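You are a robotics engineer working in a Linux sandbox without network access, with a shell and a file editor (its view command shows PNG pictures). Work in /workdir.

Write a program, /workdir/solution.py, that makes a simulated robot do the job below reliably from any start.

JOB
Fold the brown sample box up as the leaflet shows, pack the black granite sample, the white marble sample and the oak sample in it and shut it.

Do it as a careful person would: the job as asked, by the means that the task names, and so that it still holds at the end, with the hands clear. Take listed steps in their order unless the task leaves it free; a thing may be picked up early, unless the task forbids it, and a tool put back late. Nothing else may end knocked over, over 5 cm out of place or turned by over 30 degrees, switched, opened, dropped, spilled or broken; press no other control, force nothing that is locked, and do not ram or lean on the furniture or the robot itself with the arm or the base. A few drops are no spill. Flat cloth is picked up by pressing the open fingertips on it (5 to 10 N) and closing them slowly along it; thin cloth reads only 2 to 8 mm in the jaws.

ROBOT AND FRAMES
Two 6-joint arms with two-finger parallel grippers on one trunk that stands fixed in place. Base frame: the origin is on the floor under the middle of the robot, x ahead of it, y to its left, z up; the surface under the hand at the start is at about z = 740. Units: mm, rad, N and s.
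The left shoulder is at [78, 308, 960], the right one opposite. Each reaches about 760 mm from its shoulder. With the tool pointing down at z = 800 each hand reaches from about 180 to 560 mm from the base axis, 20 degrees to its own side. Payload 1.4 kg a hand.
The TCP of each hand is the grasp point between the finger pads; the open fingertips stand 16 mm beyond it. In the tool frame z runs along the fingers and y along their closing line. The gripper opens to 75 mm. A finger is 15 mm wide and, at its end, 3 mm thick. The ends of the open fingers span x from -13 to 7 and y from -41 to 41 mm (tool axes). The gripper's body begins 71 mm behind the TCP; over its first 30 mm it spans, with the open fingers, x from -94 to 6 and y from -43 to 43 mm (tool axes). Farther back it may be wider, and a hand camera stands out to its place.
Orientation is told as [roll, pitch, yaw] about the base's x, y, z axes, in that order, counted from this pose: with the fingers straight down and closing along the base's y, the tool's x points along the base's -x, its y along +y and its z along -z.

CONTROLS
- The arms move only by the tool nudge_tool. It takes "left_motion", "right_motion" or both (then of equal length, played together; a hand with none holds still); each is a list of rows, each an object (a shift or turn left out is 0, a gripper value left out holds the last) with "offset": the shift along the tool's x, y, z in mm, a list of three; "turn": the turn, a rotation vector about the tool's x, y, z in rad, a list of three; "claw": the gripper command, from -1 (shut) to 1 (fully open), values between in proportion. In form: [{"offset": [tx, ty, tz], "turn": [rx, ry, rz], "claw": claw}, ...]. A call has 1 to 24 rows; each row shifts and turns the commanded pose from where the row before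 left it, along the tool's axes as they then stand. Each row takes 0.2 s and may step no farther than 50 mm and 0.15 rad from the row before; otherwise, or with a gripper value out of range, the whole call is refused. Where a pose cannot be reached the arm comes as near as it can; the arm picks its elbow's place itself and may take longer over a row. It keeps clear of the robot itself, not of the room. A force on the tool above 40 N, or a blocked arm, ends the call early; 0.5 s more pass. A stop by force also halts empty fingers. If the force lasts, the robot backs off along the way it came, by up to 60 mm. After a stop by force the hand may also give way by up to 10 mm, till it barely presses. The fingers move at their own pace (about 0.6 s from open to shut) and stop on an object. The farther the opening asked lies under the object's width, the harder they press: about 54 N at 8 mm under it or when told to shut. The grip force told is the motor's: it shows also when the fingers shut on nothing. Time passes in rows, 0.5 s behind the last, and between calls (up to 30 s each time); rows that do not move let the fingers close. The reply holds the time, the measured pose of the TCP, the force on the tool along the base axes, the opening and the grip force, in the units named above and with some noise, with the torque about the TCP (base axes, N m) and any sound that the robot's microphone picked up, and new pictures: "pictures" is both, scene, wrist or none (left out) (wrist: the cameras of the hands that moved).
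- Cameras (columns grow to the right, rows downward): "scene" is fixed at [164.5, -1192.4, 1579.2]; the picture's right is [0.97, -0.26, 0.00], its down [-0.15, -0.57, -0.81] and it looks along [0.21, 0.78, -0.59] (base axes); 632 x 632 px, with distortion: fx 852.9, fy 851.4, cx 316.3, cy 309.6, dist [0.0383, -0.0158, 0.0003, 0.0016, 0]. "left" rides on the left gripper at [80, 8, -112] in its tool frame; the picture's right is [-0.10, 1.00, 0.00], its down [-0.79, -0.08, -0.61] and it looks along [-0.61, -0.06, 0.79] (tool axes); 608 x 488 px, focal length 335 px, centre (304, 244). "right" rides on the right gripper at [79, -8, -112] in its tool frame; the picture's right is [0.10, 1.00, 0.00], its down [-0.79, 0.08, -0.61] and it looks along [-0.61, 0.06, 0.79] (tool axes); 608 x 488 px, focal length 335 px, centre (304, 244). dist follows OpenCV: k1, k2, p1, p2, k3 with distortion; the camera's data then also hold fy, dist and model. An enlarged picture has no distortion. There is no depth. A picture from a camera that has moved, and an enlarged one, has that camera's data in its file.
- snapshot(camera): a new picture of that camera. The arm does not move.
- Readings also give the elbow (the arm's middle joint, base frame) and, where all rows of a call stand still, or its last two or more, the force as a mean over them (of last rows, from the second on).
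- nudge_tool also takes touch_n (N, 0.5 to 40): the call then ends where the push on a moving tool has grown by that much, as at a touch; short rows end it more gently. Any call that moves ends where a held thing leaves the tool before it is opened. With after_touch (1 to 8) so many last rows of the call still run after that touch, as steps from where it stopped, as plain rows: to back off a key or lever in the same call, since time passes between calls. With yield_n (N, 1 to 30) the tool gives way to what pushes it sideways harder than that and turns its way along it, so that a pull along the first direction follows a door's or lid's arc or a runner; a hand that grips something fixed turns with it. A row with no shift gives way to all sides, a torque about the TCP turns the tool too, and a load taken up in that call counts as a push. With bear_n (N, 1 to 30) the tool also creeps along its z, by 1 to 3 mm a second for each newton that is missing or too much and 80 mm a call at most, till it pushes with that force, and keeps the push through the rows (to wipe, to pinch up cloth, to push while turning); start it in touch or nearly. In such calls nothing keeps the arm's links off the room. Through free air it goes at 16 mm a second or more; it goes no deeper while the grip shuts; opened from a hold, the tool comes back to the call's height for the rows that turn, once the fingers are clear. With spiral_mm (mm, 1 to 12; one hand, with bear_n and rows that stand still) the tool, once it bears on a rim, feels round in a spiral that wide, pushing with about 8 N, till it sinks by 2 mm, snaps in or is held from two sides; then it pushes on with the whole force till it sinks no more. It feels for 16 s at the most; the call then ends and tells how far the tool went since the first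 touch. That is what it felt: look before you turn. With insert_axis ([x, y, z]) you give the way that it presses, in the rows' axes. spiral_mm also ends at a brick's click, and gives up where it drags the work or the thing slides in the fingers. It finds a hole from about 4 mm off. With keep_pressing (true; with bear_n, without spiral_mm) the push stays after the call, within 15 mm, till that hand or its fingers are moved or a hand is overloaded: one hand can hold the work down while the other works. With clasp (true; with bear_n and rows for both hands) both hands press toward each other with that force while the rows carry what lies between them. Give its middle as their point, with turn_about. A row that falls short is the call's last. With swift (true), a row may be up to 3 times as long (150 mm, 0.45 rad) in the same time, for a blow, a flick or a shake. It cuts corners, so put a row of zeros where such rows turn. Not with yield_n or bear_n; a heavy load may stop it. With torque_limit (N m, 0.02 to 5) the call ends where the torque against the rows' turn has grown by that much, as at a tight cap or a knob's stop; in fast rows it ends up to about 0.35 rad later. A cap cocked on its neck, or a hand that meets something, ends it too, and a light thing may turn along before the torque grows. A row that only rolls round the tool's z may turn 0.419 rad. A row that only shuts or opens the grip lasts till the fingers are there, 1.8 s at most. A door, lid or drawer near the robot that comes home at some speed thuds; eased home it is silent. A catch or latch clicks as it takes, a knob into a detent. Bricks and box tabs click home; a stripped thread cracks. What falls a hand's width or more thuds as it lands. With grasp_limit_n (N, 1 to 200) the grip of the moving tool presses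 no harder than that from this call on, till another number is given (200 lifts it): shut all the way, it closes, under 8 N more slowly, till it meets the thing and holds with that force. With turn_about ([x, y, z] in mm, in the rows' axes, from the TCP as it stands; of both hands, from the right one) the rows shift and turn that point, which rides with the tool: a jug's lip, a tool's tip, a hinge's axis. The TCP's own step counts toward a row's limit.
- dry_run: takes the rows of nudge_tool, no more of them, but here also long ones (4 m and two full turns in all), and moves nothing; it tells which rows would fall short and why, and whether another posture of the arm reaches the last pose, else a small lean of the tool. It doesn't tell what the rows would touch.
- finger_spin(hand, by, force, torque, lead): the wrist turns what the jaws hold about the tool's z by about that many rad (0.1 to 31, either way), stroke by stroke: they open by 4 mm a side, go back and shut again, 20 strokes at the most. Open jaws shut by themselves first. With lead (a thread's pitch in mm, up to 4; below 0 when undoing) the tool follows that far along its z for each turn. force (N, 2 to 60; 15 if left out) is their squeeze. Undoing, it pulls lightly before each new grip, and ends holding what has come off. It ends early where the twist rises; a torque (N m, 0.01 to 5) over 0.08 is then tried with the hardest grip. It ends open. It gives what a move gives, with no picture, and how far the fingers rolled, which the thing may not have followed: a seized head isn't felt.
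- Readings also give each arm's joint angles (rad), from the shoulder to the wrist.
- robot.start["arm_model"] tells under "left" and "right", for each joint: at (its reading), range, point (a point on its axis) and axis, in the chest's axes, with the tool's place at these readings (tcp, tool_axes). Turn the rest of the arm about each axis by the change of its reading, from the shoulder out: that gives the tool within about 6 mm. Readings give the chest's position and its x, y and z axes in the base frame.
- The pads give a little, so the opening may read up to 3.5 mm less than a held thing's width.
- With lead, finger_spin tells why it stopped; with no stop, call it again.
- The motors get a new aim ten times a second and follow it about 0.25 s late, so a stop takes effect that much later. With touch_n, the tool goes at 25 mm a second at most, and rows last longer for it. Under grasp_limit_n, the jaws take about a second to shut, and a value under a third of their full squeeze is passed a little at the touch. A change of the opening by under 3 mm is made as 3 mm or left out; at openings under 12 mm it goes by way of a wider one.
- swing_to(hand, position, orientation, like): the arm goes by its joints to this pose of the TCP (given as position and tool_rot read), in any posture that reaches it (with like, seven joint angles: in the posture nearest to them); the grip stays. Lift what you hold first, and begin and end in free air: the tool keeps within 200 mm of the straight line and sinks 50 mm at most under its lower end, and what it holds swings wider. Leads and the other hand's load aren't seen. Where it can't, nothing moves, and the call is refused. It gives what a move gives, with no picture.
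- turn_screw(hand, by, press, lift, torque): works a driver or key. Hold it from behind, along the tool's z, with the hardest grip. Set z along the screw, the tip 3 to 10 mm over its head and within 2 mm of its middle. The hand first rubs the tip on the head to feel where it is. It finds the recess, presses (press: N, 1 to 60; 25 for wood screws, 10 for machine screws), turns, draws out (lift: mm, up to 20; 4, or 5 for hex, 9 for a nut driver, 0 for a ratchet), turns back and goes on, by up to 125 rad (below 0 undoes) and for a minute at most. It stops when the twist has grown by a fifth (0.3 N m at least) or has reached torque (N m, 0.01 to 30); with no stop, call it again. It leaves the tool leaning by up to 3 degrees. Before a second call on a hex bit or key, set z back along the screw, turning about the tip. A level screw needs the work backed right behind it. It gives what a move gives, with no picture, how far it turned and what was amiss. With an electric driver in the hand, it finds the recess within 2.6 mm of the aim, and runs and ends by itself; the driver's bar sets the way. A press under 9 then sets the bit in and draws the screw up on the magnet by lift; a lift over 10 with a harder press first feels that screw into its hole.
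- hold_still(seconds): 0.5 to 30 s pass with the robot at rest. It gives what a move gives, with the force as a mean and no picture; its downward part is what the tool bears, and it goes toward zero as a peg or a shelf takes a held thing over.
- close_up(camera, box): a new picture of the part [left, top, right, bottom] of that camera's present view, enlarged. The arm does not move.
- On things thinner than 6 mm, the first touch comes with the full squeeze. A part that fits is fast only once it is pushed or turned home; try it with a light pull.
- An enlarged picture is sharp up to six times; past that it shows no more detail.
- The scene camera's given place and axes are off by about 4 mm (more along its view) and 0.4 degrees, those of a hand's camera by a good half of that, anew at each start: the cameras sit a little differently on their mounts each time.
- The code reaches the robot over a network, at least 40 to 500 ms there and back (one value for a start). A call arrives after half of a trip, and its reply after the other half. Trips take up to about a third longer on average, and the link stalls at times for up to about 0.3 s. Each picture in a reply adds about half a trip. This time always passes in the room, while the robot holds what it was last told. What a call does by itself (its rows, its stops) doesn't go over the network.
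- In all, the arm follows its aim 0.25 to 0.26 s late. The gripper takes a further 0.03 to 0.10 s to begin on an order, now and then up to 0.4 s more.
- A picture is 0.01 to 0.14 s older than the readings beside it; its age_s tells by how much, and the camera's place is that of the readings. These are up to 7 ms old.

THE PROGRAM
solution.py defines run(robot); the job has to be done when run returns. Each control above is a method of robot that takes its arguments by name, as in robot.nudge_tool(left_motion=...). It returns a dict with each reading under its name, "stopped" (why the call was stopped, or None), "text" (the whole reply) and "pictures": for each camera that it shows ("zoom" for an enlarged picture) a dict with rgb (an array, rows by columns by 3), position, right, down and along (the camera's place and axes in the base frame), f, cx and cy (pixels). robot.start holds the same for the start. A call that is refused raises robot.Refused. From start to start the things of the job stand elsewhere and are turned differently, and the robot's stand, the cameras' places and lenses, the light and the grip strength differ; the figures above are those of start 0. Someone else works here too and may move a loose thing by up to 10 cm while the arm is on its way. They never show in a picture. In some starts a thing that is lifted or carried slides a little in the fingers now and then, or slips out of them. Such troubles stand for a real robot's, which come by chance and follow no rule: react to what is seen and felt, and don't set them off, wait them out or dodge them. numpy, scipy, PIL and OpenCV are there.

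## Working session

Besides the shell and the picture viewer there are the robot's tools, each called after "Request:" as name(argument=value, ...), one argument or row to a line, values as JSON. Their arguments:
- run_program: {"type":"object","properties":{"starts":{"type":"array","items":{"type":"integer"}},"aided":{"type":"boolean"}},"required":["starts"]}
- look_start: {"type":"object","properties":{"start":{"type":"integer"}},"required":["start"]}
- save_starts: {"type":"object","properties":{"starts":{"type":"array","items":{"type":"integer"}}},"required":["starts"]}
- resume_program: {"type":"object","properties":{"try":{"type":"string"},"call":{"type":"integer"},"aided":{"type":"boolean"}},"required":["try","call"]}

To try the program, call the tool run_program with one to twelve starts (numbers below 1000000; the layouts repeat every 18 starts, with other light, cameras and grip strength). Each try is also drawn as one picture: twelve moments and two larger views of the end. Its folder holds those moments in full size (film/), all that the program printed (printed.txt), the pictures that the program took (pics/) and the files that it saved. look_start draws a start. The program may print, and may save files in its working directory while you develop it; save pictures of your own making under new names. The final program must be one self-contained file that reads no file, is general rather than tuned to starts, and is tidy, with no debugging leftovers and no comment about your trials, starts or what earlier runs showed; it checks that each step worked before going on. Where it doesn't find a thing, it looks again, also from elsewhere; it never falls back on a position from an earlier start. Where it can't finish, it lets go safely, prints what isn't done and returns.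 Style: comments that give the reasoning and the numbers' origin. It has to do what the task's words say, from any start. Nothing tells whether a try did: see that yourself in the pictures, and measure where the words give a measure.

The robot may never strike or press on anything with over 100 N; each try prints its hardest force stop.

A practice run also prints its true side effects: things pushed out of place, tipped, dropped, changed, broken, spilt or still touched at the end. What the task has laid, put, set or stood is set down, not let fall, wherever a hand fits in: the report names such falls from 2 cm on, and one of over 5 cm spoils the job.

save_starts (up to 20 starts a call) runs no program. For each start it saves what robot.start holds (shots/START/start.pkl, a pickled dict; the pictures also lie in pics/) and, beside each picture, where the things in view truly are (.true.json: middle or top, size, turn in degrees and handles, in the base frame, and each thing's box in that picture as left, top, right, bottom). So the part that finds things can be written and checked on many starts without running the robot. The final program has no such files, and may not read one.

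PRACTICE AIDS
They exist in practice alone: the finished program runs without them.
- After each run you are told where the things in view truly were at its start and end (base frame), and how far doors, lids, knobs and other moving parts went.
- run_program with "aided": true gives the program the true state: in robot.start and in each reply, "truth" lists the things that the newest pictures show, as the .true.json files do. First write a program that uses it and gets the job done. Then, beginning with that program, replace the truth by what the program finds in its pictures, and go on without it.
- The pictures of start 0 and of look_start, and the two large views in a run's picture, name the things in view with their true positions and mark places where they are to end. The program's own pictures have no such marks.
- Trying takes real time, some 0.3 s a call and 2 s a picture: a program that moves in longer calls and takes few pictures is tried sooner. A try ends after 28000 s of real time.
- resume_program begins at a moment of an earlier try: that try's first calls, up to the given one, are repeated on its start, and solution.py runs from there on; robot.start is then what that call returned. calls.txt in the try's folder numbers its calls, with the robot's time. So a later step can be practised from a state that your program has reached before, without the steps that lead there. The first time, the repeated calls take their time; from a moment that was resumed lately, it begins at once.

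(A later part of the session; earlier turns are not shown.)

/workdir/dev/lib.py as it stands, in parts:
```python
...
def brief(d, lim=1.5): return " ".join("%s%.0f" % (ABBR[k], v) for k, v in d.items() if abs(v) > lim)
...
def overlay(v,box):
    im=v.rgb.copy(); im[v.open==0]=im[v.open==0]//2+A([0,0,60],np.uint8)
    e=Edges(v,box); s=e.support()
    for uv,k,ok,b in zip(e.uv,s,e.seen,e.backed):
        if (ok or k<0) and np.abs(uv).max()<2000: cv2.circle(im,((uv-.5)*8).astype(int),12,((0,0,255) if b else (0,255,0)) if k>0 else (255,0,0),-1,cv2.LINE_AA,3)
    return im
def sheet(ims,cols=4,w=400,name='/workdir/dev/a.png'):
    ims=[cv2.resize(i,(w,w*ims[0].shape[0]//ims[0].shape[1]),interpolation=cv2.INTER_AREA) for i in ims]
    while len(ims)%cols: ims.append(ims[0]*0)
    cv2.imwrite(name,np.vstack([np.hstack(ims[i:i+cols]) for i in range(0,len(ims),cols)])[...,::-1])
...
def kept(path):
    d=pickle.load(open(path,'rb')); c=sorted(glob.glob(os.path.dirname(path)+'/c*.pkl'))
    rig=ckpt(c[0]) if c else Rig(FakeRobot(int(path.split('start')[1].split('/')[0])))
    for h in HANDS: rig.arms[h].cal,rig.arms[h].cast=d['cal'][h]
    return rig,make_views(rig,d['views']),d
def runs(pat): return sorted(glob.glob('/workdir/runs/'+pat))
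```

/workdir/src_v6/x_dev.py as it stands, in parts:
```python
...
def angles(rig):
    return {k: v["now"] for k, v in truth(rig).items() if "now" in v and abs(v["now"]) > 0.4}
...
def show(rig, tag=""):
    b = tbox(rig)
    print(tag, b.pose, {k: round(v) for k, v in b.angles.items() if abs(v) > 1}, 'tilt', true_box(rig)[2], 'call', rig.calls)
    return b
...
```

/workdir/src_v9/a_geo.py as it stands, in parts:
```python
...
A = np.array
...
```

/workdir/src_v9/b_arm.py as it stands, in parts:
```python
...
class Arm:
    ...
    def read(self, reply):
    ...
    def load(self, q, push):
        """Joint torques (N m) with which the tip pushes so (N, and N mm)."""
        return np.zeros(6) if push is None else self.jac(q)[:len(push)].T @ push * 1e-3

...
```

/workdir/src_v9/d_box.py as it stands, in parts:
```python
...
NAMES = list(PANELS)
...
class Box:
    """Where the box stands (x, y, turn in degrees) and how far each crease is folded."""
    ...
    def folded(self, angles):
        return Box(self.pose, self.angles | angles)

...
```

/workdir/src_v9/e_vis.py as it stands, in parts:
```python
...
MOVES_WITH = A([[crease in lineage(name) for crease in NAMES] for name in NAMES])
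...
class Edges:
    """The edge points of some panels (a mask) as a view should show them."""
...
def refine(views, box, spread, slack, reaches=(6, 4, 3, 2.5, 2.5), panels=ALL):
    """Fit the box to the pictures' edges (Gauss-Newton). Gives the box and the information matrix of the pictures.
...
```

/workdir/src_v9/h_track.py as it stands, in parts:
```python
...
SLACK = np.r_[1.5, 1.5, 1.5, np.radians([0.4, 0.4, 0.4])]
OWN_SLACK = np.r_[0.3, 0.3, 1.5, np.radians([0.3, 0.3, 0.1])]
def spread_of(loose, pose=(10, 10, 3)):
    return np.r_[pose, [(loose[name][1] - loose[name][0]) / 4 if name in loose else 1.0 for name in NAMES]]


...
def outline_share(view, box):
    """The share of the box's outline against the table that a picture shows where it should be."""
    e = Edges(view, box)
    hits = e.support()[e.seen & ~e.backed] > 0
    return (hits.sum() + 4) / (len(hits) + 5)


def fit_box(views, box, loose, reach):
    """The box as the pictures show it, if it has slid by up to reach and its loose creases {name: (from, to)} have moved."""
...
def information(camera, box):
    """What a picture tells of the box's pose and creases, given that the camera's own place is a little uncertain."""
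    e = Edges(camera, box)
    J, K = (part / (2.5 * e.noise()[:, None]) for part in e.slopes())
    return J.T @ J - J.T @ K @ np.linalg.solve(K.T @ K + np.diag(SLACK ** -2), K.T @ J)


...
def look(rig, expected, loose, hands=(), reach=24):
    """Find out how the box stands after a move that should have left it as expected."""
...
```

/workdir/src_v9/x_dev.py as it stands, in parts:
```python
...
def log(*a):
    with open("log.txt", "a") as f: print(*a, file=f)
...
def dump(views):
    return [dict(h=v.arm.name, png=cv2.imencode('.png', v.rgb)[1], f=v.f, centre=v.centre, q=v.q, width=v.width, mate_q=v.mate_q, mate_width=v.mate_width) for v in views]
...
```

```bash
cd /workdir && cat src/n_pack.py src/w_flow.py src/x_dev.py; cat dev/lib.py dev/ed.py dev/lg.py dev/sm.sh; cat dev/smoke.py
```

```text
# ---------------------------------------------------------------- packing
PLACES = [(38, 24), (-38, 24), (0, -41)]


def seek_samples(rig, views, kinds):
    for kind in kinds:
        known = [pose for name, pose in rig.samples.items() if pose is not None]
        places = around(np.mean(known, axis=0), 280) if known else GRID[(rig.clear < 0) & (rig.firm > 0)][::2, :2]
        rig.samples[kind] = find_sample(views, kind, places)


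def pack(rig, kind):
    box, place = rig.box, PLACES[SAMPLES.index(kind)]
    sample = rig.samples[kind]

    def poses(across, tilt, flip, end):
        R = leaning(Rz(sample[2] + 90 * across) @ EY, 0, tilt, flip)
        R1 = Rz(box.pose[2] + 180 * end - sample[2]) @ R
        p = A([*sample[:2], TABLE + BOARD + 5 + lowest(R)])
        return [(p, R), (p + 70 * EZ, R), (box.at(*place, 80), R1), (box.at(*place, CARD + 5 + lowest(R)), R1)]
    options = [(across, tilt * flip, flip, end) for across in (0, 1) for tilt in range(-40, 11, 10) for flip in (1, -1) for end in (0, 1)]
    cost, h, option, q = choose(rig, options, poses, lambda across, tilt, flip, end: 25 * across + 0.5 * abs(tilt), 60, near=box.blocks())
    arm = rig.arms[h]
    clear_of(rig, h, q, box.blocks())
    reach(rig, {h: (*poses(*option)[1], 1)}, box.blocks())
    seen = rig.samples[kind] = find_sample([View(rig, h)], kind, around(sample, 112))
    if seen is None:
        raise Moved
    seen[2] -= 180 * round((seen[2] - sample[2]) / 180)
    if np.linalg.norm(seen - sample) > 20:
        raise Moved
    sample = seen
    take, high, over, put = poses(*option)
    rig.go(h, take[0] + 24 * EZ, take[1], step=15)
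    arm.learn()
    rig.go(h, *take)
    rig.play({h: [(arm.aim, -1, None)]}, rest=3, grasp_limit_n=200)
    width = arm.width
    rig.play({h: rig.line(h, [high], step=20)}, rest=0)
    rig.travel(h, q[2], blocks=box.blocks())
    arm.learn()
    rig.play({h: rig.line(h, [(put[0] - 3 * EZ, put[1])], step=12)})
    if arm.width > 40:
        rig.done.add(kind + " sample")
    rig.play({h: [(arm.aim, claw_of(width + 10), None)]})
    withdraw(rig, h)


# ---------------------------------------------------------------- the job
def survey(rig):
    high = {h: high_views(rig, h) for h in HANDS[::-1]}
    for h, views in high.items():
        rig.arms[h].cast = colour_cast(views)
        for view in views:
            view.place()
    overview = high["left"] + high["right"]
    box, views = find_blank(overview), list(overview)
    if box is None:
        raise Failed("the blank isn't to be seen")
    for h in HANDS:
        views += close_views(rig, h, box, high[h])
    for rough in (True, False):
        box, fitting = calibrate(rig, views, box, rough)
    rig.box, rig.blocks = box, find_leaflet(views)
    map_table(rig, views, box)
    seek_samples(rig, overview, SAMPLES)


def open_steps(rig):
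    """What is still to do, in the leaflet's order: (what, where it can be done, the move and its arguments)."""
    steps = [(side, stroke_job(side), stroke, side, 160, 12, 79) for side in SIDES]
    steps += [(ear, EARS_JOB, fold_ear, ear) for ear in EARS]
    steps += [("upright near side", EARS_JOB, carry, rig.box.pose, ["near side"])]
    steps += [("top", stroke_job("top"), stroke, "top", 90, 1, 9)]
    steps += [("upright far side", ROLL_JOB, carry, rig.box.pose, ["far side"])]
    steps = [] if rig.clicked else steps + [("front wall", ROLL_JOB, roll_front)]
    steps += [(wing, stroke_job(wing), stroke, wing, 158, 8, 85) for wing in WINGS]
    steps += [("flap", stroke_job("flap"), stroke, "flap", 90, 1, 22)]
    steps += [("back wall", lambda *at: LID_JOB(*at) + pack_job()(*at), raise_lid)]
    steps += [(kind + " sample", pack_job(), pack, kind) for kind in SAMPLES]
    steps += [("lid", LID_JOB, shut_lid)]
    return [step for step in steps if step[0] not in rig.done]


def do_step(rig, steps):
    what, where, move, *arguments = steps[0]
    box = rig.box
    if where(rig, box.pose[None])[0] > 10 and rig.tries["to " + what] < 2 and box.angles["back"] < 20:
        goal = site(rig, box, where, list(dict.fromkeys(step[1] for step in steps))[1:4], max(box.angles.values()) > 65)
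        if (goal != box.pose).any():
            rig.tries["to " + what] += 1
            return carry(rig, goal)
    rig.tries[what] += 1
    move(rig, *arguments)


def let_go(rig):
    for h, arm in rig.arms.items():
        if arm.tip()[2] < TABLE + 70:
            rig.play({h: [(arm.ik(*arm.true())[0], claw_of(min(75, arm.width + 20)), None)]}, grasp_limit_n=200)
            withdraw(rig, h, 120)


def work(rig):
    while steps := open_steps(rig):
        if rig.tries[steps[0][0]] >= (14 if steps[0][2] is stroke else 5):
            raise Failed(steps[0][0])
        try:
            do_step(rig, steps)
        except Moved:
            pass
        except Failed:
            let_go(rig)
            look(rig, rig.box, rig.loose, HANDS, 48)


def finish(rig):
    for h in HANDS:
        park(rig, h, rig.box.blocks())


# ---------------------------------------------------------------- dev helpers
import pickle, time, traceback, glob, os
np.set_printoptions(precision=1, suppress=True, linewidth=200)
TRUE_NAME = {n: n.replace("far", "left").replace("near", "right") for n in PANELS}
TRUE_NAME.update({"front": "front wall", "top": "wall top", "inner": "inner wall", "back": "back wall", "flap": "lid flap", "far wing": "left lid wing", "near wing": "right lid wing"})
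ABBR = {n: "".join(w[0] for w in n.split()) if " " in n else n for n in PANELS}
class Dev: chunk = 0; calls = 0; truth = {}; t = 0; delta = np.zeros(3); assist = False; looks = 0; stop = None; shown = {}; fresh = set(); rig = None; watch = ()
def log(*a):
    with open("log.txt", "a") as f: print(*a, file=f)
def true_pose():
    b = Dev.truth.get("brown sample box")
    return None if b is None else A([*b["centre"][:2], b["yaw"] % 360 - 180])
def true_angles(fresh=True): return {n: Dev.truth[t]["now"] for n, t in TRUE_NAME.items() if t in (Dev.fresh if fresh else Dev.truth)}
def brief(d, lim=1.5): return " ".join("%s%.0f" % (ABBR[k], v) for k, v in d.items() if abs(v) > lim)
def take_truth(r):
    if r.get("truth"):
        T = {t["name"].replace("brown sample box ", ""): t for t in r["truth"]}
        Dev.truth.update(T); Dev.fresh = set(T)
_call = Rig.call
def call(self, name, **kw):
    n = len(kw.get("left_motion") or kw.get("right_motion") or ())
    if name == "nudge_tool" and Dev.chunk and n > Dev.chunk:
        for i in range(0, n, Dev.chunk):
            r = call(self, name, **{k: v[i:i + Dev.chunk] if "motion" in k else v for k, v in kw.items()})
            if r["stopped"]: break
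        return r
    Dev.calls += 1
    r = _call(self, name, **kw)
    take_truth(r); Dev.t = r.get("t", Dev.t)
    if name == "dry_run":
        if "short" in r["text"]: log("   ! dry", r["text"][:150])
    elif name not in ("snapshot", "close_up"):
        s = "     %d t%.0f %s" % (Dev.calls, Dev.t, "" if name == "nudge_tool" else name[:5])
        for h, arm in self.arms.items():
            if self.box is not None and (h + "_motion" in kw or name == "hold_still" and arm.push is not None):
                p, R = arm.true(); b = self.box
                s += " %s(%.0f,%.0f,%.1f) e(%.0f,%.0f,%.0f) w%.1f g%.0f F%.0f" % (h[0], *(p - b.o) @ b.R, *self.error(h) @ b.R, arm.width, arm.grip, arm.force[2])
        now = true_angles()
        s += " " + brief({k: v for k, v in now.items() if abs(v - Dev.shown.get(k, 0)) > 1}, -1)
        Dev.shown.update({k: v for k, v in now.items() if abs(v - Dev.shown.get(k, 0)) > 1})
        if self.box is not None and "brown sample box" in Dev.fresh:
            d = true_pose() + Dev.delta - self.box.pose
            if np.abs(d).max() > 3 or Dev.truth["brown sample box"]["tilt"]: s += " box(%.0f,%.0f,%.0f)^%d" % (*(d @ self.box.R)[:2], d[2], Dev.truth["brown sample box"]["tilt"])
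        extra = [l[:110] for l in r["text"].split("\n") if not l.startswith(("t:", "left_", "right_", "chest", "left joints", "right joints", "stops so far"))]
        log(s, *["SLIP" if "left the tool" in l else "! " + l for l in extra])
    return r
Rig.call = call
def dump(views):
    return [dict(h=v.arm.name, png=cv2.imencode('.png', v.rgb)[1], f=v.f, centre=v.centre, q=v.q, width=v.width, mate_q=v.mate_q, mate_width=v.mate_width) for v in views]
VIEWS = []
_vinit = View.__init__
def vinit(self, rig, h): _vinit(self, rig, h); VIEWS.append(self); self.truth = true_angles(), true_pose() if "brown sample box" in Dev.fresh else None
View.__init__ = vinit
def keep(kind, rig, views, **kw):
    Dev.looks += 1
    ang = {k: v for view in views for k, v in view.truth[0].items()}
    pose = ([v.truth[1] + Dev.delta for v in views if v.truth[1] is not None] or [None])[-1]
    pickle.dump(dict(kind=kind, views=dump(views), cal={h: (a.cal, a.cast) for h, a in rig.arms.items()}, angles=ang, pose=pose, things=Dev.truth, **kw), open("v%04d_%s.pkl" % (Dev.calls, kind), "wb"))
    return ang, pose
def wrap(name):
    def deco(f):
        old = globals()[name]
        globals()[name] = lambda *a, **k: f(old, *a, **k)
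    return deco
@wrap("look")
def _(old, rig, expected, loose, hands=(), *a, **k):
    n, t = len(VIEWS), time.process_time()
    box = old(rig, expected, loose, hands, *a, **k)
    views = VIEWS[n:]; del VIEWS[n:]
    ang, pose = keep("look", rig, views, expected=(expected.pose, expected.angles), loose=loose, got=(box.pose, box.angles))
    err = {k: box.angles[k] - v for k, v in ang.items()}
    log("  look", Dev.calls, "".join(v.arm.name[0] for v in views), [round(outline_share(v, box), 2).item() for v in views], box.pose, brief({k: box.angles[k] for k in loose}, -1),
        "| err", None if pose is None else box.pose - pose, brief(err, 2.5), "cpu%.1f" % (time.process_time() - t))
    if Dev.assist:
        bad = pose is not None and np.abs((box.pose - pose) * [1, 1, 3]).max() > 8
        rig.box = Box(pose if bad else box.pose, box.angles | {k: v for k, v in ang.items() if abs(err[k]) > 3})
    return rig.box
@wrap("glance")
def _(old, rig, h, *a):
    n, before = len(VIEWS), rig.box
    try: return old(rig, h, *a)
    finally:
        view = VIEWS[n]; del VIEWS[n:]
        keep("glance", rig, [view], expected=(before.pose, before.angles))
        log("    glance", h[0], rig.box.pose - before.pose, round(outline_share(view, rig.box), 2))
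@wrap("find_sample")
def _(old, views, kind, *a, **k):
    pose = old(views, kind, *a, **k)
    t = [t for n, t in Dev.truth.items() if n.startswith(kind)]
    if len(views) < 4: keep("sample", Dev.rig, views, sample=kind, args=a, kw=k)
    log("  sample", kind, pose, t and (t[0]["centre"], t[0]["yaw"] % 180))
    return pose
@wrap("calibrate")
def _(old, rig, views, box, rough):
    box, fitting = old(rig, views, box, rough)
    if true_pose() is not None: Dev.delta = box.pose - true_pose()
    log("  cal", len(views), "".join(v.arm.name[0] for v in fitting), box.pose, Dev.delta)
    return box, fitting
@wrap("stance")
def _(old, *a, **k):
    r = old(*a, **k); log("    stance", r[1], round(r[0])); return r
@wrap("choose")
def _(old, *a, **k):
    r = old(*a, **k); log("    choose", r[1], round(r[0]), r[2]); return r
@wrap("site")
def _(old, rig, box, job, later, *a):
    r = old(rig, box, job, later, *a); log("  site", box.pose, r, [round(j(rig, p[None])[0]) for p in (box.pose, r) for j in [job]], [round(j(rig, r[None])[0]) for j in later]); return r
class Stop(BaseException): pass
@wrap("do_step")
def _(old, rig, steps):
    VIEWS.clear()
    d = {k: v for k, v in rig.__dict__.items() if k not in ("robot", "arms", "box")}
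    pickle.dump((d, (rig.box.pose, rig.box.angles), {h: a.__dict__ for h, a in rig.arms.items()}, (Dev.calls, Dev.delta, Dev.truth)), open("c%04d.pkl" % Dev.calls, "wb"))
    log("STEP", steps[0][0], "call", Dev.calls, "t%.0f" % Dev.t)
    if Dev.stop and Dev.stop(steps[0][0]): raise Stop
    try: return old(rig, steps)
    except (Failed, Moved) as e: log("  FAILED", repr(e), [f.name for f in traceback.extract_tb(e.__traceback__) if f.name[0] not in "_<"]); raise
def load(robot, path):
    d, box, arms, (Dev.calls, Dev.delta, Dev.truth) = pickle.load(open(path, "rb"))
    rig = Rig.__new__(Rig); rig.__dict__.update(d); rig.arms = {}
    for h, a in arms.items():
        rig.arms[h] = Arm.__new__(Arm); rig.arms[h].__dict__.update(a)
    rig.robot, rig.box, rig.loose = robot, Box(*box), {}
    if not hasattr(rig, "done"):
        a = rig.box.angles
        rig.done = {n for n in (*SIDES, *EARS, *WINGS) if a[n] > 60} | {n for n in ("top", "flap") if a[n] > 9} | {k + " sample" for k in rig.packed}
        rig.done |= {"upright " + n for n in SIDES if a[n] > 79}
        rig.done |= {"back wall"} if a["back"] > 20 else set()
    return rig
def dev_run(robot, checkpoints=()):
    t = time.time(); take_truth(robot.start)
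    try:
        if robot.start.get("t", 1) > 0:
            path = min(("/workdir/runs/%s/c%04d.pkl" % c for c in checkpoints), key=lambda p: mismatch(robot, p))
            Dev.rig = rig = load(robot, path)
        else:
            Dev.rig = rig = Rig(robot)
            try: survey(rig)
            finally: keep("survey", rig, VIEWS)
        work(rig)
        finish(rig)
        log("DONE"); print("DONE")
    except Stop: print("stopped")
    except Exception as e:
        log(traceback.format_exc()); print("ERROR", repr(e))
    log("END real %.0f sim %.0f cpu %.0f" % (time.time() - t, Dev.t, time.process_time()))
def mismatch(robot, path):
    arms = pickle.load(open(path, "rb"))[2]
    for h, pic in robot.start.get("pictures", {}).items():
        if h in arms:
            a = Arm.__new__(Arm); a.__dict__.update(arms[h]); p, R = a.fk(a.q)
            return np.linalg.norm(p + R @ a.cam_p - pic["position"])
    return sum(np.abs(A(robot.start[h + "_joint angles"])[JOINTS] - arms[h]["q"]).sum() for h in HANDS)
import glob,os,sys
os.makedirs('/tmp/smoke',exist_ok=True); os.chdir('/tmp/smoke')
_src=''.join(open(f).read() for f in sorted(glob.glob('/workdir/src/[a-%s]_*.py'%globals().get('UPTO','w'))))
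open('/tmp/smoke/all.py','w').write(_src)
exec(compile(_src,'/tmp/smoke/all.py','exec'))
import json,time,pickle
np.set_printoptions(precision=1, suppress=True, linewidth=200)
ABBR = {n: "".join(w[0] for w in n.split()) if " " in n else n for n in PANELS}
def brief(d, lim=1.5): return " ".join("%s%.0f" % (ABBR[k], v) for k, v in d.items() if abs(v) > lim)
class FakeRobot:
    class Refused(Exception): pass
    def __init__(s,n): s.start=pickle.load(open(f'/workdir/shots/{n%36}/start.pkl','rb'))
def make_views(rig,raw):
    out=[]
    for d in raw:
        v=View.__new__(View); v.__dict__.update(d); v.rgb=cv2.imdecode(d['png'],1); v.arm,v.mate=rig.arms[d['h']],rig.arms[other(d['h'])]; v.place(); out.append(v)
    return out
def start_truth(n): return {t['name']:t for m in (n%18,n%18+18) for f in glob.glob(f'/workdir/shots/{m}/pics/*.true.json') for t in json.load(open(f))['things']}
def overlay(v,box):
    im=v.rgb.copy(); im[v.open==0]=im[v.open==0]//2+A([0,0,60],np.uint8)
    e=Edges(v,box); s=e.support()
    for uv,k,ok,b in zip(e.uv,s,e.seen,e.backed):
        if (ok or k<0) and np.abs(uv).max()<2000: cv2.circle(im,((uv-.5)*8).astype(int),12,((0,0,255) if b else (0,255,0)) if k>0 else (255,0,0),-1,cv2.LINE_AA,3)
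    return im
def sheet(ims,cols=4,w=400,name='/workdir/dev/a.png'):
    ims=[cv2.resize(i,(w,w*ims[0].shape[0]//ims[0].shape[1]),interpolation=cv2.INTER_AREA) for i in ims]
    while len(ims)%cols: ims.append(ims[0]*0)
    cv2.imwrite(name,np.vstack([np.hstack(ims[i:i+cols]) for i in range(0,len(ims),cols)])[...,::-1])
def surveys():
    for f in sorted(glob.glob('/workdir/runs/06[57]*/views.pkl')):
        n=int(f.split('start')[1].split('/')[0]); raw,pose=pickle.load(open(f,'rb')); cal,p=pickle.load(open(f.replace('views','cal'),'rb'))
        rig=Rig(FakeRobot(n))
        for h in HANDS: rig.arms[h].cal,rig.arms[h].cast=cal[h]
        yield n,rig,make_views(rig,raw),Box(p)
def ckpt(path):
    d, box, arms, dev = pickle.load(open(path, "rb"))
    rig = Rig.__new__(Rig); rig.__dict__.update(d); rig.arms = {}
    for h, a in arms.items():
        rig.arms[h] = Arm.__new__(Arm); rig.arms[h].__dict__.update(a)
    rig.box = Box(*box); rig.robot=FakeRobot(0)
    return rig
def kept(path):
    d=pickle.load(open(path,'rb')); c=sorted(glob.glob(os.path.dirname(path)+'/c*.pkl'))
    rig=ckpt(c[0]) if c else Rig(FakeRobot(int(path.split('start')[1].split('/')[0])))
    for h in HANDS: rig.arms[h].cal,rig.arms[h].cast=d['cal'][h]
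    return rig,make_views(rig,d['views']),d
def runs(pat): return sorted(glob.glob('/workdir/runs/'+pat))
def sub(f,a,b,n=1):
    f='/workdir/src/'+[g for g in __import__('os').listdir('/workdir/src') if g.startswith(f+'_')][0]
    s=open(f).read(); assert a in s,(f,a[:60]); open(f,'w').write(s.replace(a,b,n))
def cut(f,a,b,new):
    """replace from a up to (not incl.) b; b None = end of the def/class starting at a"""
    import re
    f='/workdir/src/'+[g for g in __import__('os').listdir('/workdir/src') if g.startswith(f+'_')][0]
    s=open(f).read(); i=s.index(a)
    if b is None:
        m=re.search(r'\n\n\n',s[i:]); j=i+m.start()+1 if m else len(s)
    else: j=s.index(b,i)
    open(f,'w').write(s[:i]+new+s[j:])
import sys,re,glob
# usage: lg.py runglob stepregex [lines-regex] [max]
def blocks(f):
    out=[]
    for l in open(f):
        if l.startswith('STEP') or not out: out.append([])
        out[-1].append(l.rstrip())
    return out
if __name__=='__main__':
    n=0
    for f in sorted(glob.glob('/workdir/runs/%s/log.txt'%sys.argv[1])):
        for b in blocks(f):
            if re.search(sys.argv[2],b[0]):
                print('##',f.split('/')[-2],b[0][5:])
                for l in b[1:]:
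                    if len(sys.argv)<4 or re.search(sys.argv[3],l): print(re.sub(r'\s+',' ',re.sub(r' t\d+ ',' ',l)).strip()[:190])
#!/bin/bash
# smoke several layouts, two at a time; show sites and dear choices
cd /workdir; export OMP_NUM_THREADS=1
echo $@ | tr ' ' '\n' | xargs -P2 -I{} python3 dev/smoke.py {} >/dev/null
for n in $@; do echo "== $n"; awk '/^STEP/{s=$2" "$3" "$4} /site|FAILED|Error|END/{print s":"$0} /stance|choose/{if($3>30)print s":"$0}' /tmp/smoke/$n/log.txt | sed 's/  */ /g; s/ call.*: / : /' | cut -c1-150; done
# kinematic smoke test: perfect tracking, drawn pictures, every move does what is expected
UPTO='x'
exec(open('/workdir/dev/lib.py').read())
os.makedirs(sys.argv[1],exist_ok=True); os.chdir(sys.argv[1]); os.system('rm -f log.txt *.pkl')
n=int(sys.argv[1]); T=start_truth(n); b=T['brown sample box']
W=dict(box=Box([*b['centre'][:2],b['yaw']%360-180]))
S={k:A([*t['centre'],t['yaw']]) for k in SAMPLES for m,t in T.items() if m.startswith(k)}
S0=S['white'][:3].copy()
FOOT=A([footprint(W['box'])[:,0].max()+38,W['box'].pose[1]-20,740])
def render(rig,h):
    c=Camera(rig,h,rig.arms[h].q+rig.arms[h].lag); im=np.full((*c.open.shape,3),(120,128,120),np.uint8); box=W['box']
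    def poly(P,col,edge=False):
        uv=cv2.convexHull(((c.project(P)-.5)*8).astype(np.int32)); cv2.fillConvexPoly(im,uv,col,cv2.LINE_AA,3)
        if edge: cv2.polylines(im,[uv],True,(120,90,60),1,cv2.LINE_AA,3)
    for y in range(-210,210,30):
        for u in range(0,280,40):
            P=FOOT+pose_grid((u,u+41),(y,y+31),[0])@Ry(-64).T
            if ((P-c.p)@c.R[:,2]).min()>30: poly(P,(235,230,235))
    t=T.get('sample board',dict(yaw=S['white'][3],centre=S0-16*EZ)); poly(pose_grid((-50,50),(-130,130),(-6,6))@Rz(t['yaw']).T+t['centre'],(200,165,120))
    for name in sorted(PANELS,key=lambda m:box.on(m,PANELS[m].length/2)[2]): poly(A([box.on(name,*p) for p in PANELS[name].outline]),(200,158,110),abs(box.angles[name])>5)
    for k,col in zip(SAMPLES,((30,30,30),(220,215,220),(200,135,75))):
        if box.angles['lid']<60: poly(pose_grid((-30,30),(-25,25),(-10,10))@Rz(S[k][3]).T+S[k][:3],col)
    return im
def _call(self,name,**kw):
    for a in self.arms.values(): a.q=a.aim.copy(); a.width=max((a.claw+1)*37.5,W.get('held',0))
    if any(a.push is not None and a.push[2]<-23 and a.claw<-.9 for a in self.arms.values()): self.clicked=True
    return dict(stopped=None,text='t:',pictures={kw['camera']:dict(rgb=render(self,kw['camera']))} if name=='snapshot' else {},t=Dev.t+.8+.2*max([len(v) for k,v in kw.items() if 'motion' in k and name!='dry_run']+[0]))
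@wrap('look')
def _(old,rig,expected,*a,**k):
    W['box']=expected; return old(rig,expected,*a,**k)
@wrap('pack')
def _(old,rig,kind):
    W['held']=49.5
    try: return old(rig,kind)
    finally: W['held']=0
@wrap('withdraw')
def _(old,rig,h,*a):
    p=rig.arms[h].tip()
    if W.get('held') and np.linalg.norm(p-W['box'].o)<70 and p[2]<760:
        k=[k for k in SAMPLES if S[k][2]>760][0]; S[k]=A([*p[:2],753,W['box'].pose[2]])
    return old(rig,h,*a)
dev_run(FakeRobot(n))
```

```bash
cd /workdir && ls runs | tail -20; ls runs/068_start19 | head -30; ls runs/06[89]*/v*_look.pkl runs/07*/v*_look.pkl | wc -l; ls runs/06[89]*/v*_glance.pkl | wc -l; ls dev; df -h /workdir | tail -1
```

```text
065_start27
065_start32
065_start34
065_start35
066_start32
067_start18
067_start21
067_start23
067_start26
067_start27
068_start19
068_start21
068_start27
068_start28
068_start34
068_start35
069_start19
070_start19
071_start19
072_start19
c0073.pkl
c0087.pkl
c0100.pkl
c0115.pkl
c0129.pkl
c0143.pkl
c0157.pkl
c0170.pkl
c0184.pkl
c0200.pkl
c0212.pkl
c0229.pkl
c0243.pkl
c0261.pkl
c0279.pkl
c0301.pkl
c0321.pkl
c0341.pkl
c0365.pkl
c0404.pkl
calls.txt
film
film.png
log.txt
pics
printed.txt
solution.py
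v0073_survey.pkl
v0076_glance.pkl
v0087_look.pkl
166
161
a.png
an1.py
an2.py
an3.py
b.png
body.pkl
c1.py
cal.pkl
e.py
e1.py
e_pry.py
e_survey.py
ed.py
f1.py
g1.py
g2.py
g3.py
g4.py
guard_pairs.pkl
k1.py
k2.py
k3.py
lg.py
lib.py
lib0.py
map2.py
p1.py
p2.py
pnp.py
r2.py
rect.png
rect.py
s1.py
s2.py
s3.py
s4.py
scenes0.png
scenes1.png
scenes2.png
sm.sh
smoke.py
strokes.py
t1.py
t2.py
t3.py
/dev/vda        252G  3.1G   79G   4% /
```

```bash
cd /workdir && cat > dev/trk.py <<'EOF'
# offline tracker check: replays look() fits; usage trk.py runglob [part nparts]
exec(open('/workdir/dev/lib.py').read())
fs=[f for g in sys.argv[1].split(',') for f in runs(g+'/v*_look.pkl')]
part,n=(int(a) for a in sys.argv[2:4]) if len(sys.argv)>2 else (0,1)
res=[]
for f in fs[part::n]:
    rig,views,d=kept(f)
    if len(views)<2: continue
    exp=Box(*d['expected']); loose=d['loose']; t=time.time()
    for span in (24,120):
        box=fit_box(views,exp,loose,span); sh=[outline_share(v,box) for v in views]
        if min(sh)>.7: break
    H=sum(information(v,box) for v in views); sig=dict(zip(NAMES,np.sqrt(np.diag(np.linalg.inv(H+np.diag(spread_of(loose)**-2))))[3:]))
    res.append(dict(f=f,n=len(views),sh=sh,dp=None if d['pose'] is None else box.pose-d['pose'],loose=loose,got=box.angles,true=d['angles'],sig=sig,t=time.time()-t,exp=exp.angles))
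pickle.dump(res,open('/tmp/trk%d.pkl'%part,'wb'))
EOF
cat > dev/trk2.py <<'EOF'
import pickle,numpy as np,collections,sys
np.set_printoptions(precision=1,suppress=True,linewidth=200)
R=sorted([r for k in (0,1) for r in pickle.load(open('/tmp/trk%d.pkl'%k,'rb'))],key=lambda r:r['f'])
E=collections.defaultdict(list)
lim=float(sys.argv[1]) if len(sys.argv)>1 else 5
for r in R:
    bad=[]
    for k in r['loose']:
        if k in r['true']:
            e=r['got'][k]-r['true'][k]; E[k,'hi' if r['true'][k]>50 else 'lo'].append(e)
            if abs(e)>lim: bad.append('%s %.0f/%.0f s%.1f'%(k,r['got'][k],r['true'][k],r['sig'][k]))
    if bad or min(r['sh'])<.7 or (r['dp'] is not None and np.abs(r['dp']*[1,1,3]).max()>5): print(r['f'][14:-9],np.round(100*np.array(r['sh'])),r['dp'],bad)
for k,e in sorted(E.items()): print(k,len(e),'med %.1f'%np.median(e),'p10/90',np.percentile(e,[0,10,90,100]))
D=np.array([r['dp'] for r in R if r['dp'] is not None]); print(len(R),'pose sd',D.std(0),'t',np.mean([r['t'] for r in R]))
EOF
export OMP_NUM_THREADS=1; time (python3 dev/trk.py '06[89]*,07*' 0 2 & python3 dev/trk.py '06[89]*,07*' 1 2; wait); python3 dev/trk2.py
```

```text
068_start19/v0341 [83. 94. 99.] [1.5 1.  0.4] ['near front ear 94/88 s1.3']
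068_start19/v0404 [60. 95. 99. 99. 64. 69.] [1.9 0.3 0. ] []
068_start19/v0446 [81. 76. 86. 49. 65. 78.] [2.3 1.4 0.3] []
068_start21/v0263 [97. 99. 99.] [ 1.9  0.8 -0.4] ['far front ear 95/88 s1.3']
068_start21/v0283 [99. 99. 99.] [-0.4  1.  -0.2] ['near front ear 2/89 s1.0']
068_start21/v0305 [ 98. 100.  99.  99.  99.] [-0.2  0.4  0.3] ['top 5/11 s4.8', 'inner 10/-1 s5.0']
068_start21/v0518 [95. 94.] [1.7 1.  0.3] ['near wing 87/95 s1.0']
068_start21/v0644 [ 7.  9. 45. 97. 97. 98.] [0.8 0.6 0.1] []
068_start21/v0674 [12. 60. 87. 95. 93. 83.] [0.4 0.7 0. ] []
068_start27/v0327 [97. 99. 94.] [ 2.8 -0.6 -0.1] ['near side 69/74 s1.1']
068_start27/v0351 [ 98.  99. 100.  99.  99.] [ 0.6  0.9 -0.2] ['inner 4/-1 s5.2']
068_start27/v0373 [98. 96. 99. 98. 96.] [ 1.6  0.6 -0.2] ['top 23/18 s4.9']
068_start28/v0206 [89. 80.] [-4.9 -1.8 -0.6] ['near side 86/80 s0.5']
068_start28/v0288 [88. 99. 99.] [ 6.  -1.  -0.1] ['far side 63/55 s1.2', 'far front ear 51/64 s2.0']
068_start28/v0353 [99. 99. 95.] [ 0.5  0.9 -0.1] ['near side 74/80 s0.5']
068_start28/v0476 [76. 99. 76. 76. 95. 89.] [ 0.6  1.8 -0.3] ['top 21/47 s7.5']
068_start34/v0341 [98. 98. 99. 97. 96.] [-1.9 -1.1 -0.2] ['top 22/15 s4.6']
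068_start34/v0416 [25. 98. 98. 94. 98. 93.] [-0.8 -1.5  0.7] ['inner 51/46 s3.2']
068_start34/v0471 [53. 98. 99. 96. 93. 99.] [-1.1  0.6  0.5] []
068_start35/v0412 [53. 88. 82. 66. 66. 81.] [ 2.5  1.8 -0. ] []
068_start35/v0478 [74. 78. 72. 98. 98. 98.] [-1.3  0.4 -0.4] ['top 26/41 s4.8', 'inner 92/74 s4.3']
069_start19/v0521 [97. 98.] [ 5.3  2.5 -0.4] []
069_start19/v0592 [99. 98.] [3.1 0.8 0.4] ['near wing 87/93 s0.6']
069_start19/v0675 [49. 60. 68. 31. 19. 16.] [  15.  -113.8    3.5] []
069_start19/v0802 [99. 96.] [1.9 4.6 0.1] ['flap 92/84 s2.2']
072_start19/v0422 [94. 96. 97.] [2.8 2.  0.3] ['top 51/30 s3.9', 'inner 27/49 s4.1']
('back', 'hi') 3 med -2.5 p10/90 [-3.2 -3.1 -2.3 -2.3]
('back', 'lo') 2 med -1.1 p10/90 [-2.  -1.8 -0.3 -0.1]
('far back ear', 'hi') 6 med 0.2 p10/90 [-0.7 -0.5  0.8  0.9]
('far front ear', 'hi') 7 med 2.0 p10/90 [-13.2  -6.5   4.5   7. ]
('far front ear', 'lo') 1 med 0.4 p10/90 [0.4 0.4 0.4 0.4]
('far side', 'hi') 29 med -2.3 p10/90 [-3.8 -3.5 -1.   7.3]
('far side', 'lo') 15 med -0.6 p10/90 [-2.  -1.9  0.5  0.6]
('far wing', 'hi') 6 med -2.0 p10/90 [-2.7 -2.7 -1.2 -1.1]
('far wing', 'lo') 9 med 0.1 p10/90 [-3.3 -2.9  0.5  0.8]
('flap', 'hi') 3 med 4.2 p10/90 [1.2 1.8 6.7 7.3]
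('flap', 'lo') 6 med -0.9 p10/90 [-2.8 -2.   2.9  4.7]
('front', 'hi') 1 med -2.6 p10/90 [-2.6 -2.6 -2.6 -2.6]
('front', 'lo') 4 med -1.4 p10/90 [-2.5 -2.3 -0.6 -0.5]
('inner', 'hi') 1 med 18.1 p10/90 [18.1 18.1 18.1 18.1]
('inner', 'lo') 12 med 0.2 p10/90 [-22.   -3.8   5.2  10.1]
('lid', 'hi') 2 med -0.2 p10/90 [-3.  -2.4  2.   2.5]
('lid', 'lo') 3 med 1.8 p10/90 [0.  0.4 2.4 2.6]
('near back ear', 'hi') 6 med 2.2 p10/90 [-0.3  0.1  3.   3.4]
('near front ear', 'hi') 6 med 2.1 p10/90 [-86.9 -43.8   4.5   5.6]
('near front ear', 'lo') 1 med 0.6 p10/90 [0.6 0.6 0.6 0.6]
('near side', 'hi') 33 med -2.9 p10/90 [-6.7 -4.2 -0.2  6.2]
('near side', 'lo') 13 med -0.9 p10/90 [-2.7 -2.3  0.3  0.7]
('near wing', 'hi') 2 med -7.0 p10/90 [-8.  -7.8 -6.2 -6. ]
('near wing', 'lo') 12 med -1.1 p10/90 [-2.4 -2.2  0.2  0.3]
('top', 'lo') 13 med 2.0 p10/90 [-26.2 -13.    6.9  21. ]
166 pose sd [2.  8.9 0.5] t 0.5186555428677294
real	0m59.449s
user	1m30.843s
sys	0m1.158s
```

```bash
cd /workdir && cat > dev/show.py <<'EOF'
# show.py run/vNNNN ... : overlays of refitted looks
exec(open('/workdir/dev/lib.py').read())
ims=[]
for a in sys.argv[1:]:
    f=runs(a+'*.pkl')[0]; rig,views,d=kept(f); exp=Box(*d['expected']); loose=d.get('loose',{})
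    if d['kind']=='look':
        for span in (24,120):
            box=fit_box(views,exp,loose,span); sh=[outline_share(v,box) for v in views]
            if min(sh)>.7: break
    else:
        box=refine(views,exp,spread_of({},(2,2,.5)),[OWN_SLACK],(5,3,2.5))[0]; sh=[outline_share(v,box) for v in views]
    print(a,loose,A(sh)*100,box.pose,d['pose'],'\n  got ',brief(box.angles),'\n  true',brief(d['angles']))
    ims+=[overlay(v,box) for v in views[:4]]+[views[0].rgb*0]*(max(0,4-len(views))*(d['kind']=='look'))
sheet(ims,4,480)
EOF
python3 dev/show.py 068_start21/v0283 069_start19/v0675 068_start28/v0288
```

```text
068_start21/v0283 {'near side': (63, 90), 'near front ear': (0, 120)} [98.7 98.8 99.4] [367.8  18.6 -13.4] [368.2  17.5 -13.2] 
  got  fs79 ffe86 fbe81 ns77 nfe2 nbe85 
  true ffe88 fbe82 ns80 nfe89 nbe84 fs81
069_start19/v0675 {} [48.5 60.  67.7 30.5 19.  15.9] [327.7 -22.2   7.4] [312.7  91.6   3.9] 
  got  front91 top90 inner87 flap39 fs87 ffe88 fbe84 fw85 ns87 nfe89 nbe86 nw93 
  true front89 top91 inner88 flap50 fs89 ffe90 fbe84 fw88 nfe90 nw93 ns89 nbe85 back13
068_start28/v0288 {'far side': (63, 90), 'far front ear': (0, 120)} [87.5 98.8 98.7] [ 381.7 -159.    -4.8] [ 375.7 -158.    -4.8] 
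  got  fs63 ffe51 fbe87 fw2 ns72 nbe89 
  true fs55 ffe64 fbe86 nbe90 ns75
```

View /workdir/dev/a.png

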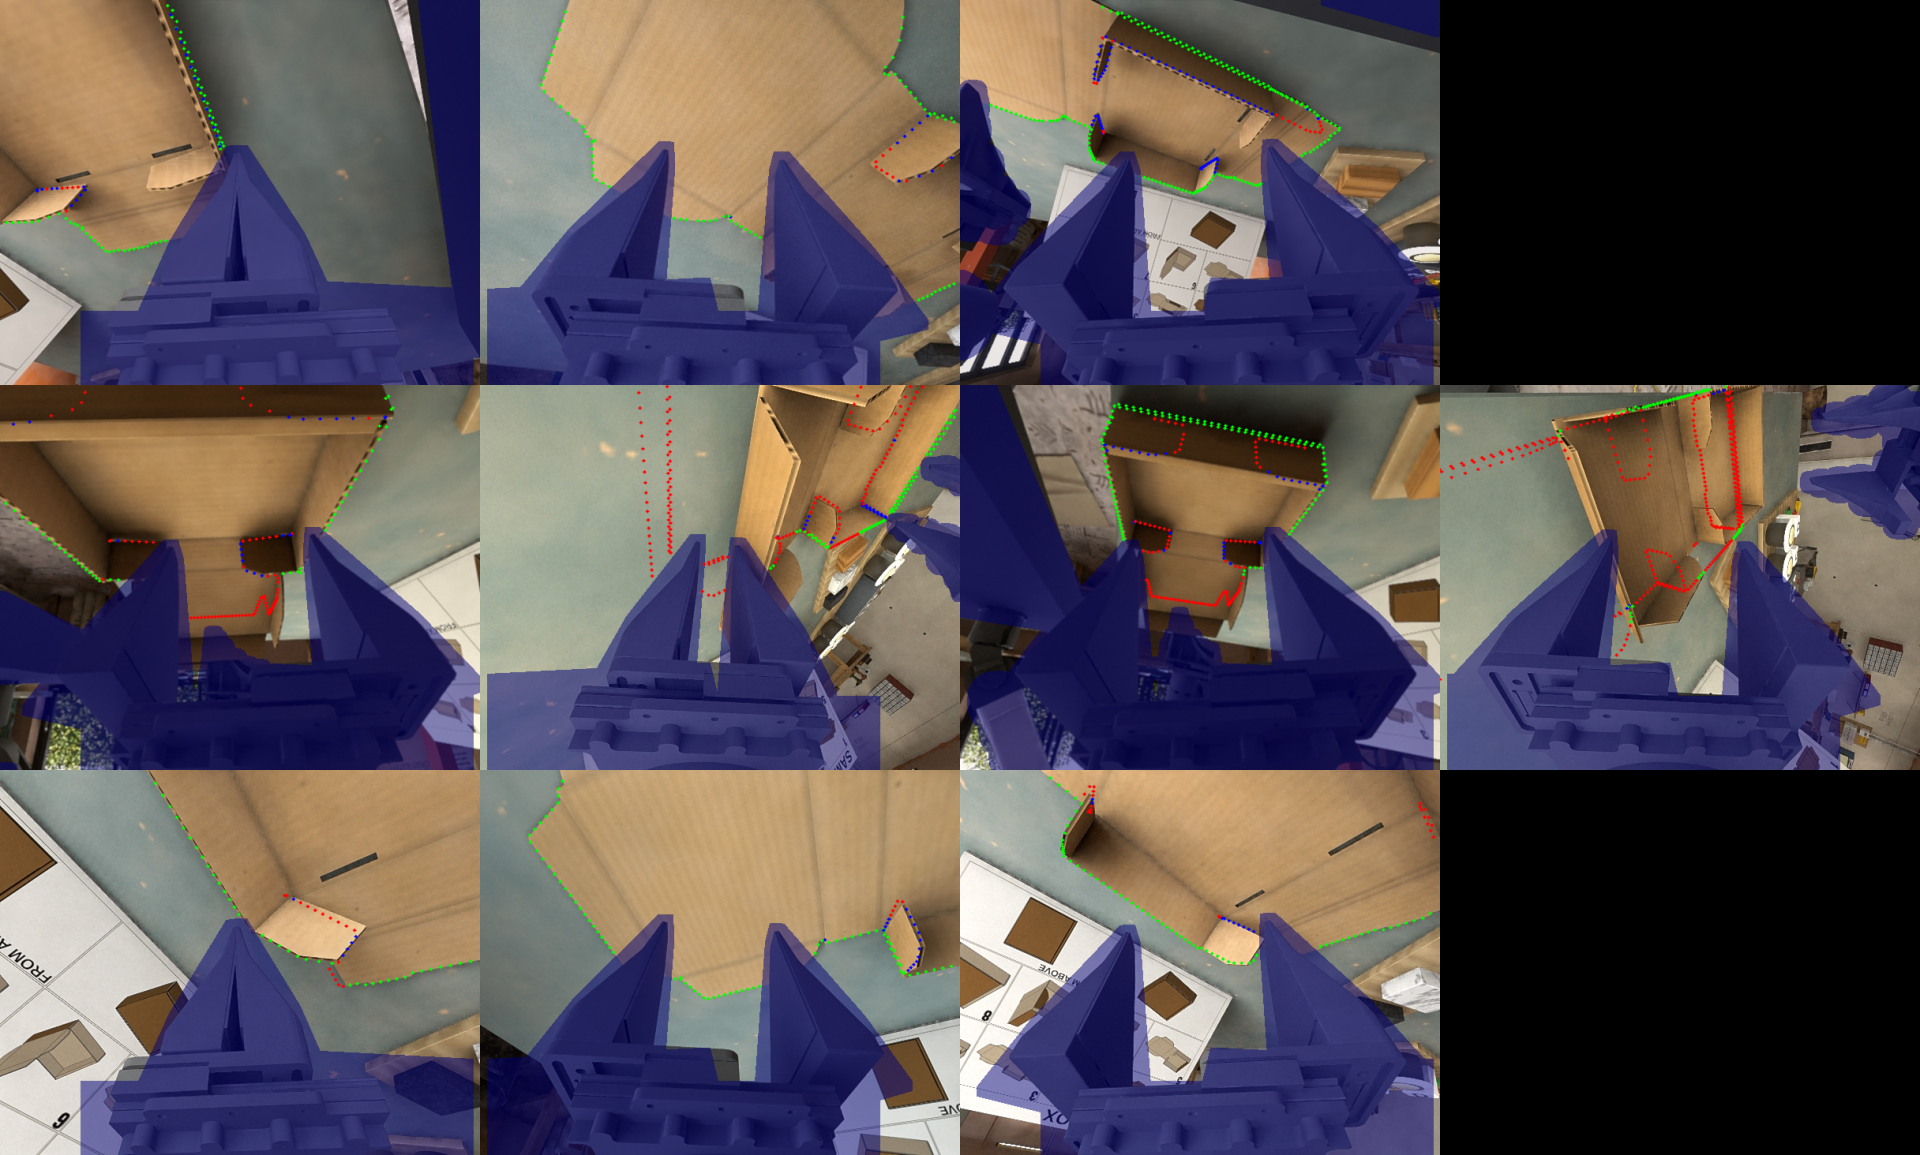

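```bash
cd /workdir && cat > dev/t4.py <<'EOF'
exec(open('/workdir/dev/lib.py').read())
def feats(e):
    m=e.seen&e.backed; uv,n,v=e.uv[m],e.n[m],e.view
    s=np.arange(-3.5,3.51,.5); q=(uv[:,None]+s[:,None]*n[:,None]-.5)[...,::-1].transpose(2,0,1)
    out=[]
    blue=cv2.GaussianBlur(v.rgb[...,2].astype(np.float32),(0,0),.7)+8
    for f in (v.brown,v.light,v.light+blue):
        val=map_coordinates(f,q,order=1,mode='nearest')
        st=np.abs(val[:,:-4]-val[:,4:])/(val.max(1,keepdims=True).clip(0)+25)*(1-.3*(s[2:-2]/2.5)**2)
        out.append(st.max(1) if len(st) else np.zeros(0))
    return A(out).T
T,F=[],[]
for f in runs('068*/v*_look.pkl'):
    d=pickle.load(open(f,'rb'))
    if not any('ear' in k or 'wing' in k or k=='flap' for k in d['loose']) or d['pose'] is None: continue
    rig,views,d=kept(f)
    box=Box(d['got'][0],d['got'][1]|d['angles'])
    box=refine(views,box,spread_of({}),[SLACK]*len(views))[0]
    for name in d['loose']:
        if 'side' in name: continue
        m=MOVES_WITH[:,NAMES.index(name)]
        for v in views:
            T.append(feats(Edges(v,box,m)))
            for da in (-80,-50,-25,25): 
                if box.angles[name]+da>0: F.append(feats(Edges(v,box.folded({name:box.angles[name]+da}),m)))
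T,F=np.vstack(T),np.vstack(F); print(len(T),len(F))
bins=[0,.01,.02,.03,.04,.06,.08,.11,.16,.25,.4,9]; print(bins)
for k in range(3):
    a,b=np.histogram(T[:,k],bins)[0]/len(T),np.histogram(F[:,k],bins)[0]/len(F)
    print(k,100*a,'\n ',100*b,'\n ',np.log((a+1e-3)/(b+1e-3)),'KL %.2f'%((a-b)*np.log((a+1e-3)/(b+1e-3))).sum())
EOF
OMP_NUM_THREADS=1 python3 dev/t4.py
```

```text
1735 4495
[0, 0.01, 0.02, 0.03, 0.04, 0.06, 0.08, 0.11, 0.16, 0.25, 0.4, 9]
0 [ 0.   0.2  1.3  1.4  5.3  7.4 13.1 22.4 25.2 23.5  0.1] 
  [13.8 26.1 14.   8.9 10.8  6.7  5.4  5.3  4.8  4.1  0.2] 
  [-4.9 -4.4 -2.3 -1.8 -0.7  0.1  0.9  1.4  1.6  1.7 -0.5] KL 3.26
1 [ 0.5  0.5  0.5  0.5  1.5  1.6  2.5  9.9 17.2 36.9 28.5] 
  [11.4 28.8 16.   8.9  9.4  4.5  4.1  4.5  5.6  6.1  0.7] 
  [-3.  -3.8 -3.4 -2.7 -1.8 -1.  -0.5  0.8  1.1  1.8  3.6] KL 4.07
2 [ 0.1  0.8  0.6  0.5  0.9  1.7  1.9  7.1 15.3 28.9 42.2] 
  [ 8.6 25.7 16.8  9.7 11.3  5.2  4.6  4.6  5.2  6.5  1.9] 
  [-3.7 -3.3 -3.2 -2.8 -2.5 -1.1 -0.9  0.4  1.1  1.5  3.1] KL 3.92
```

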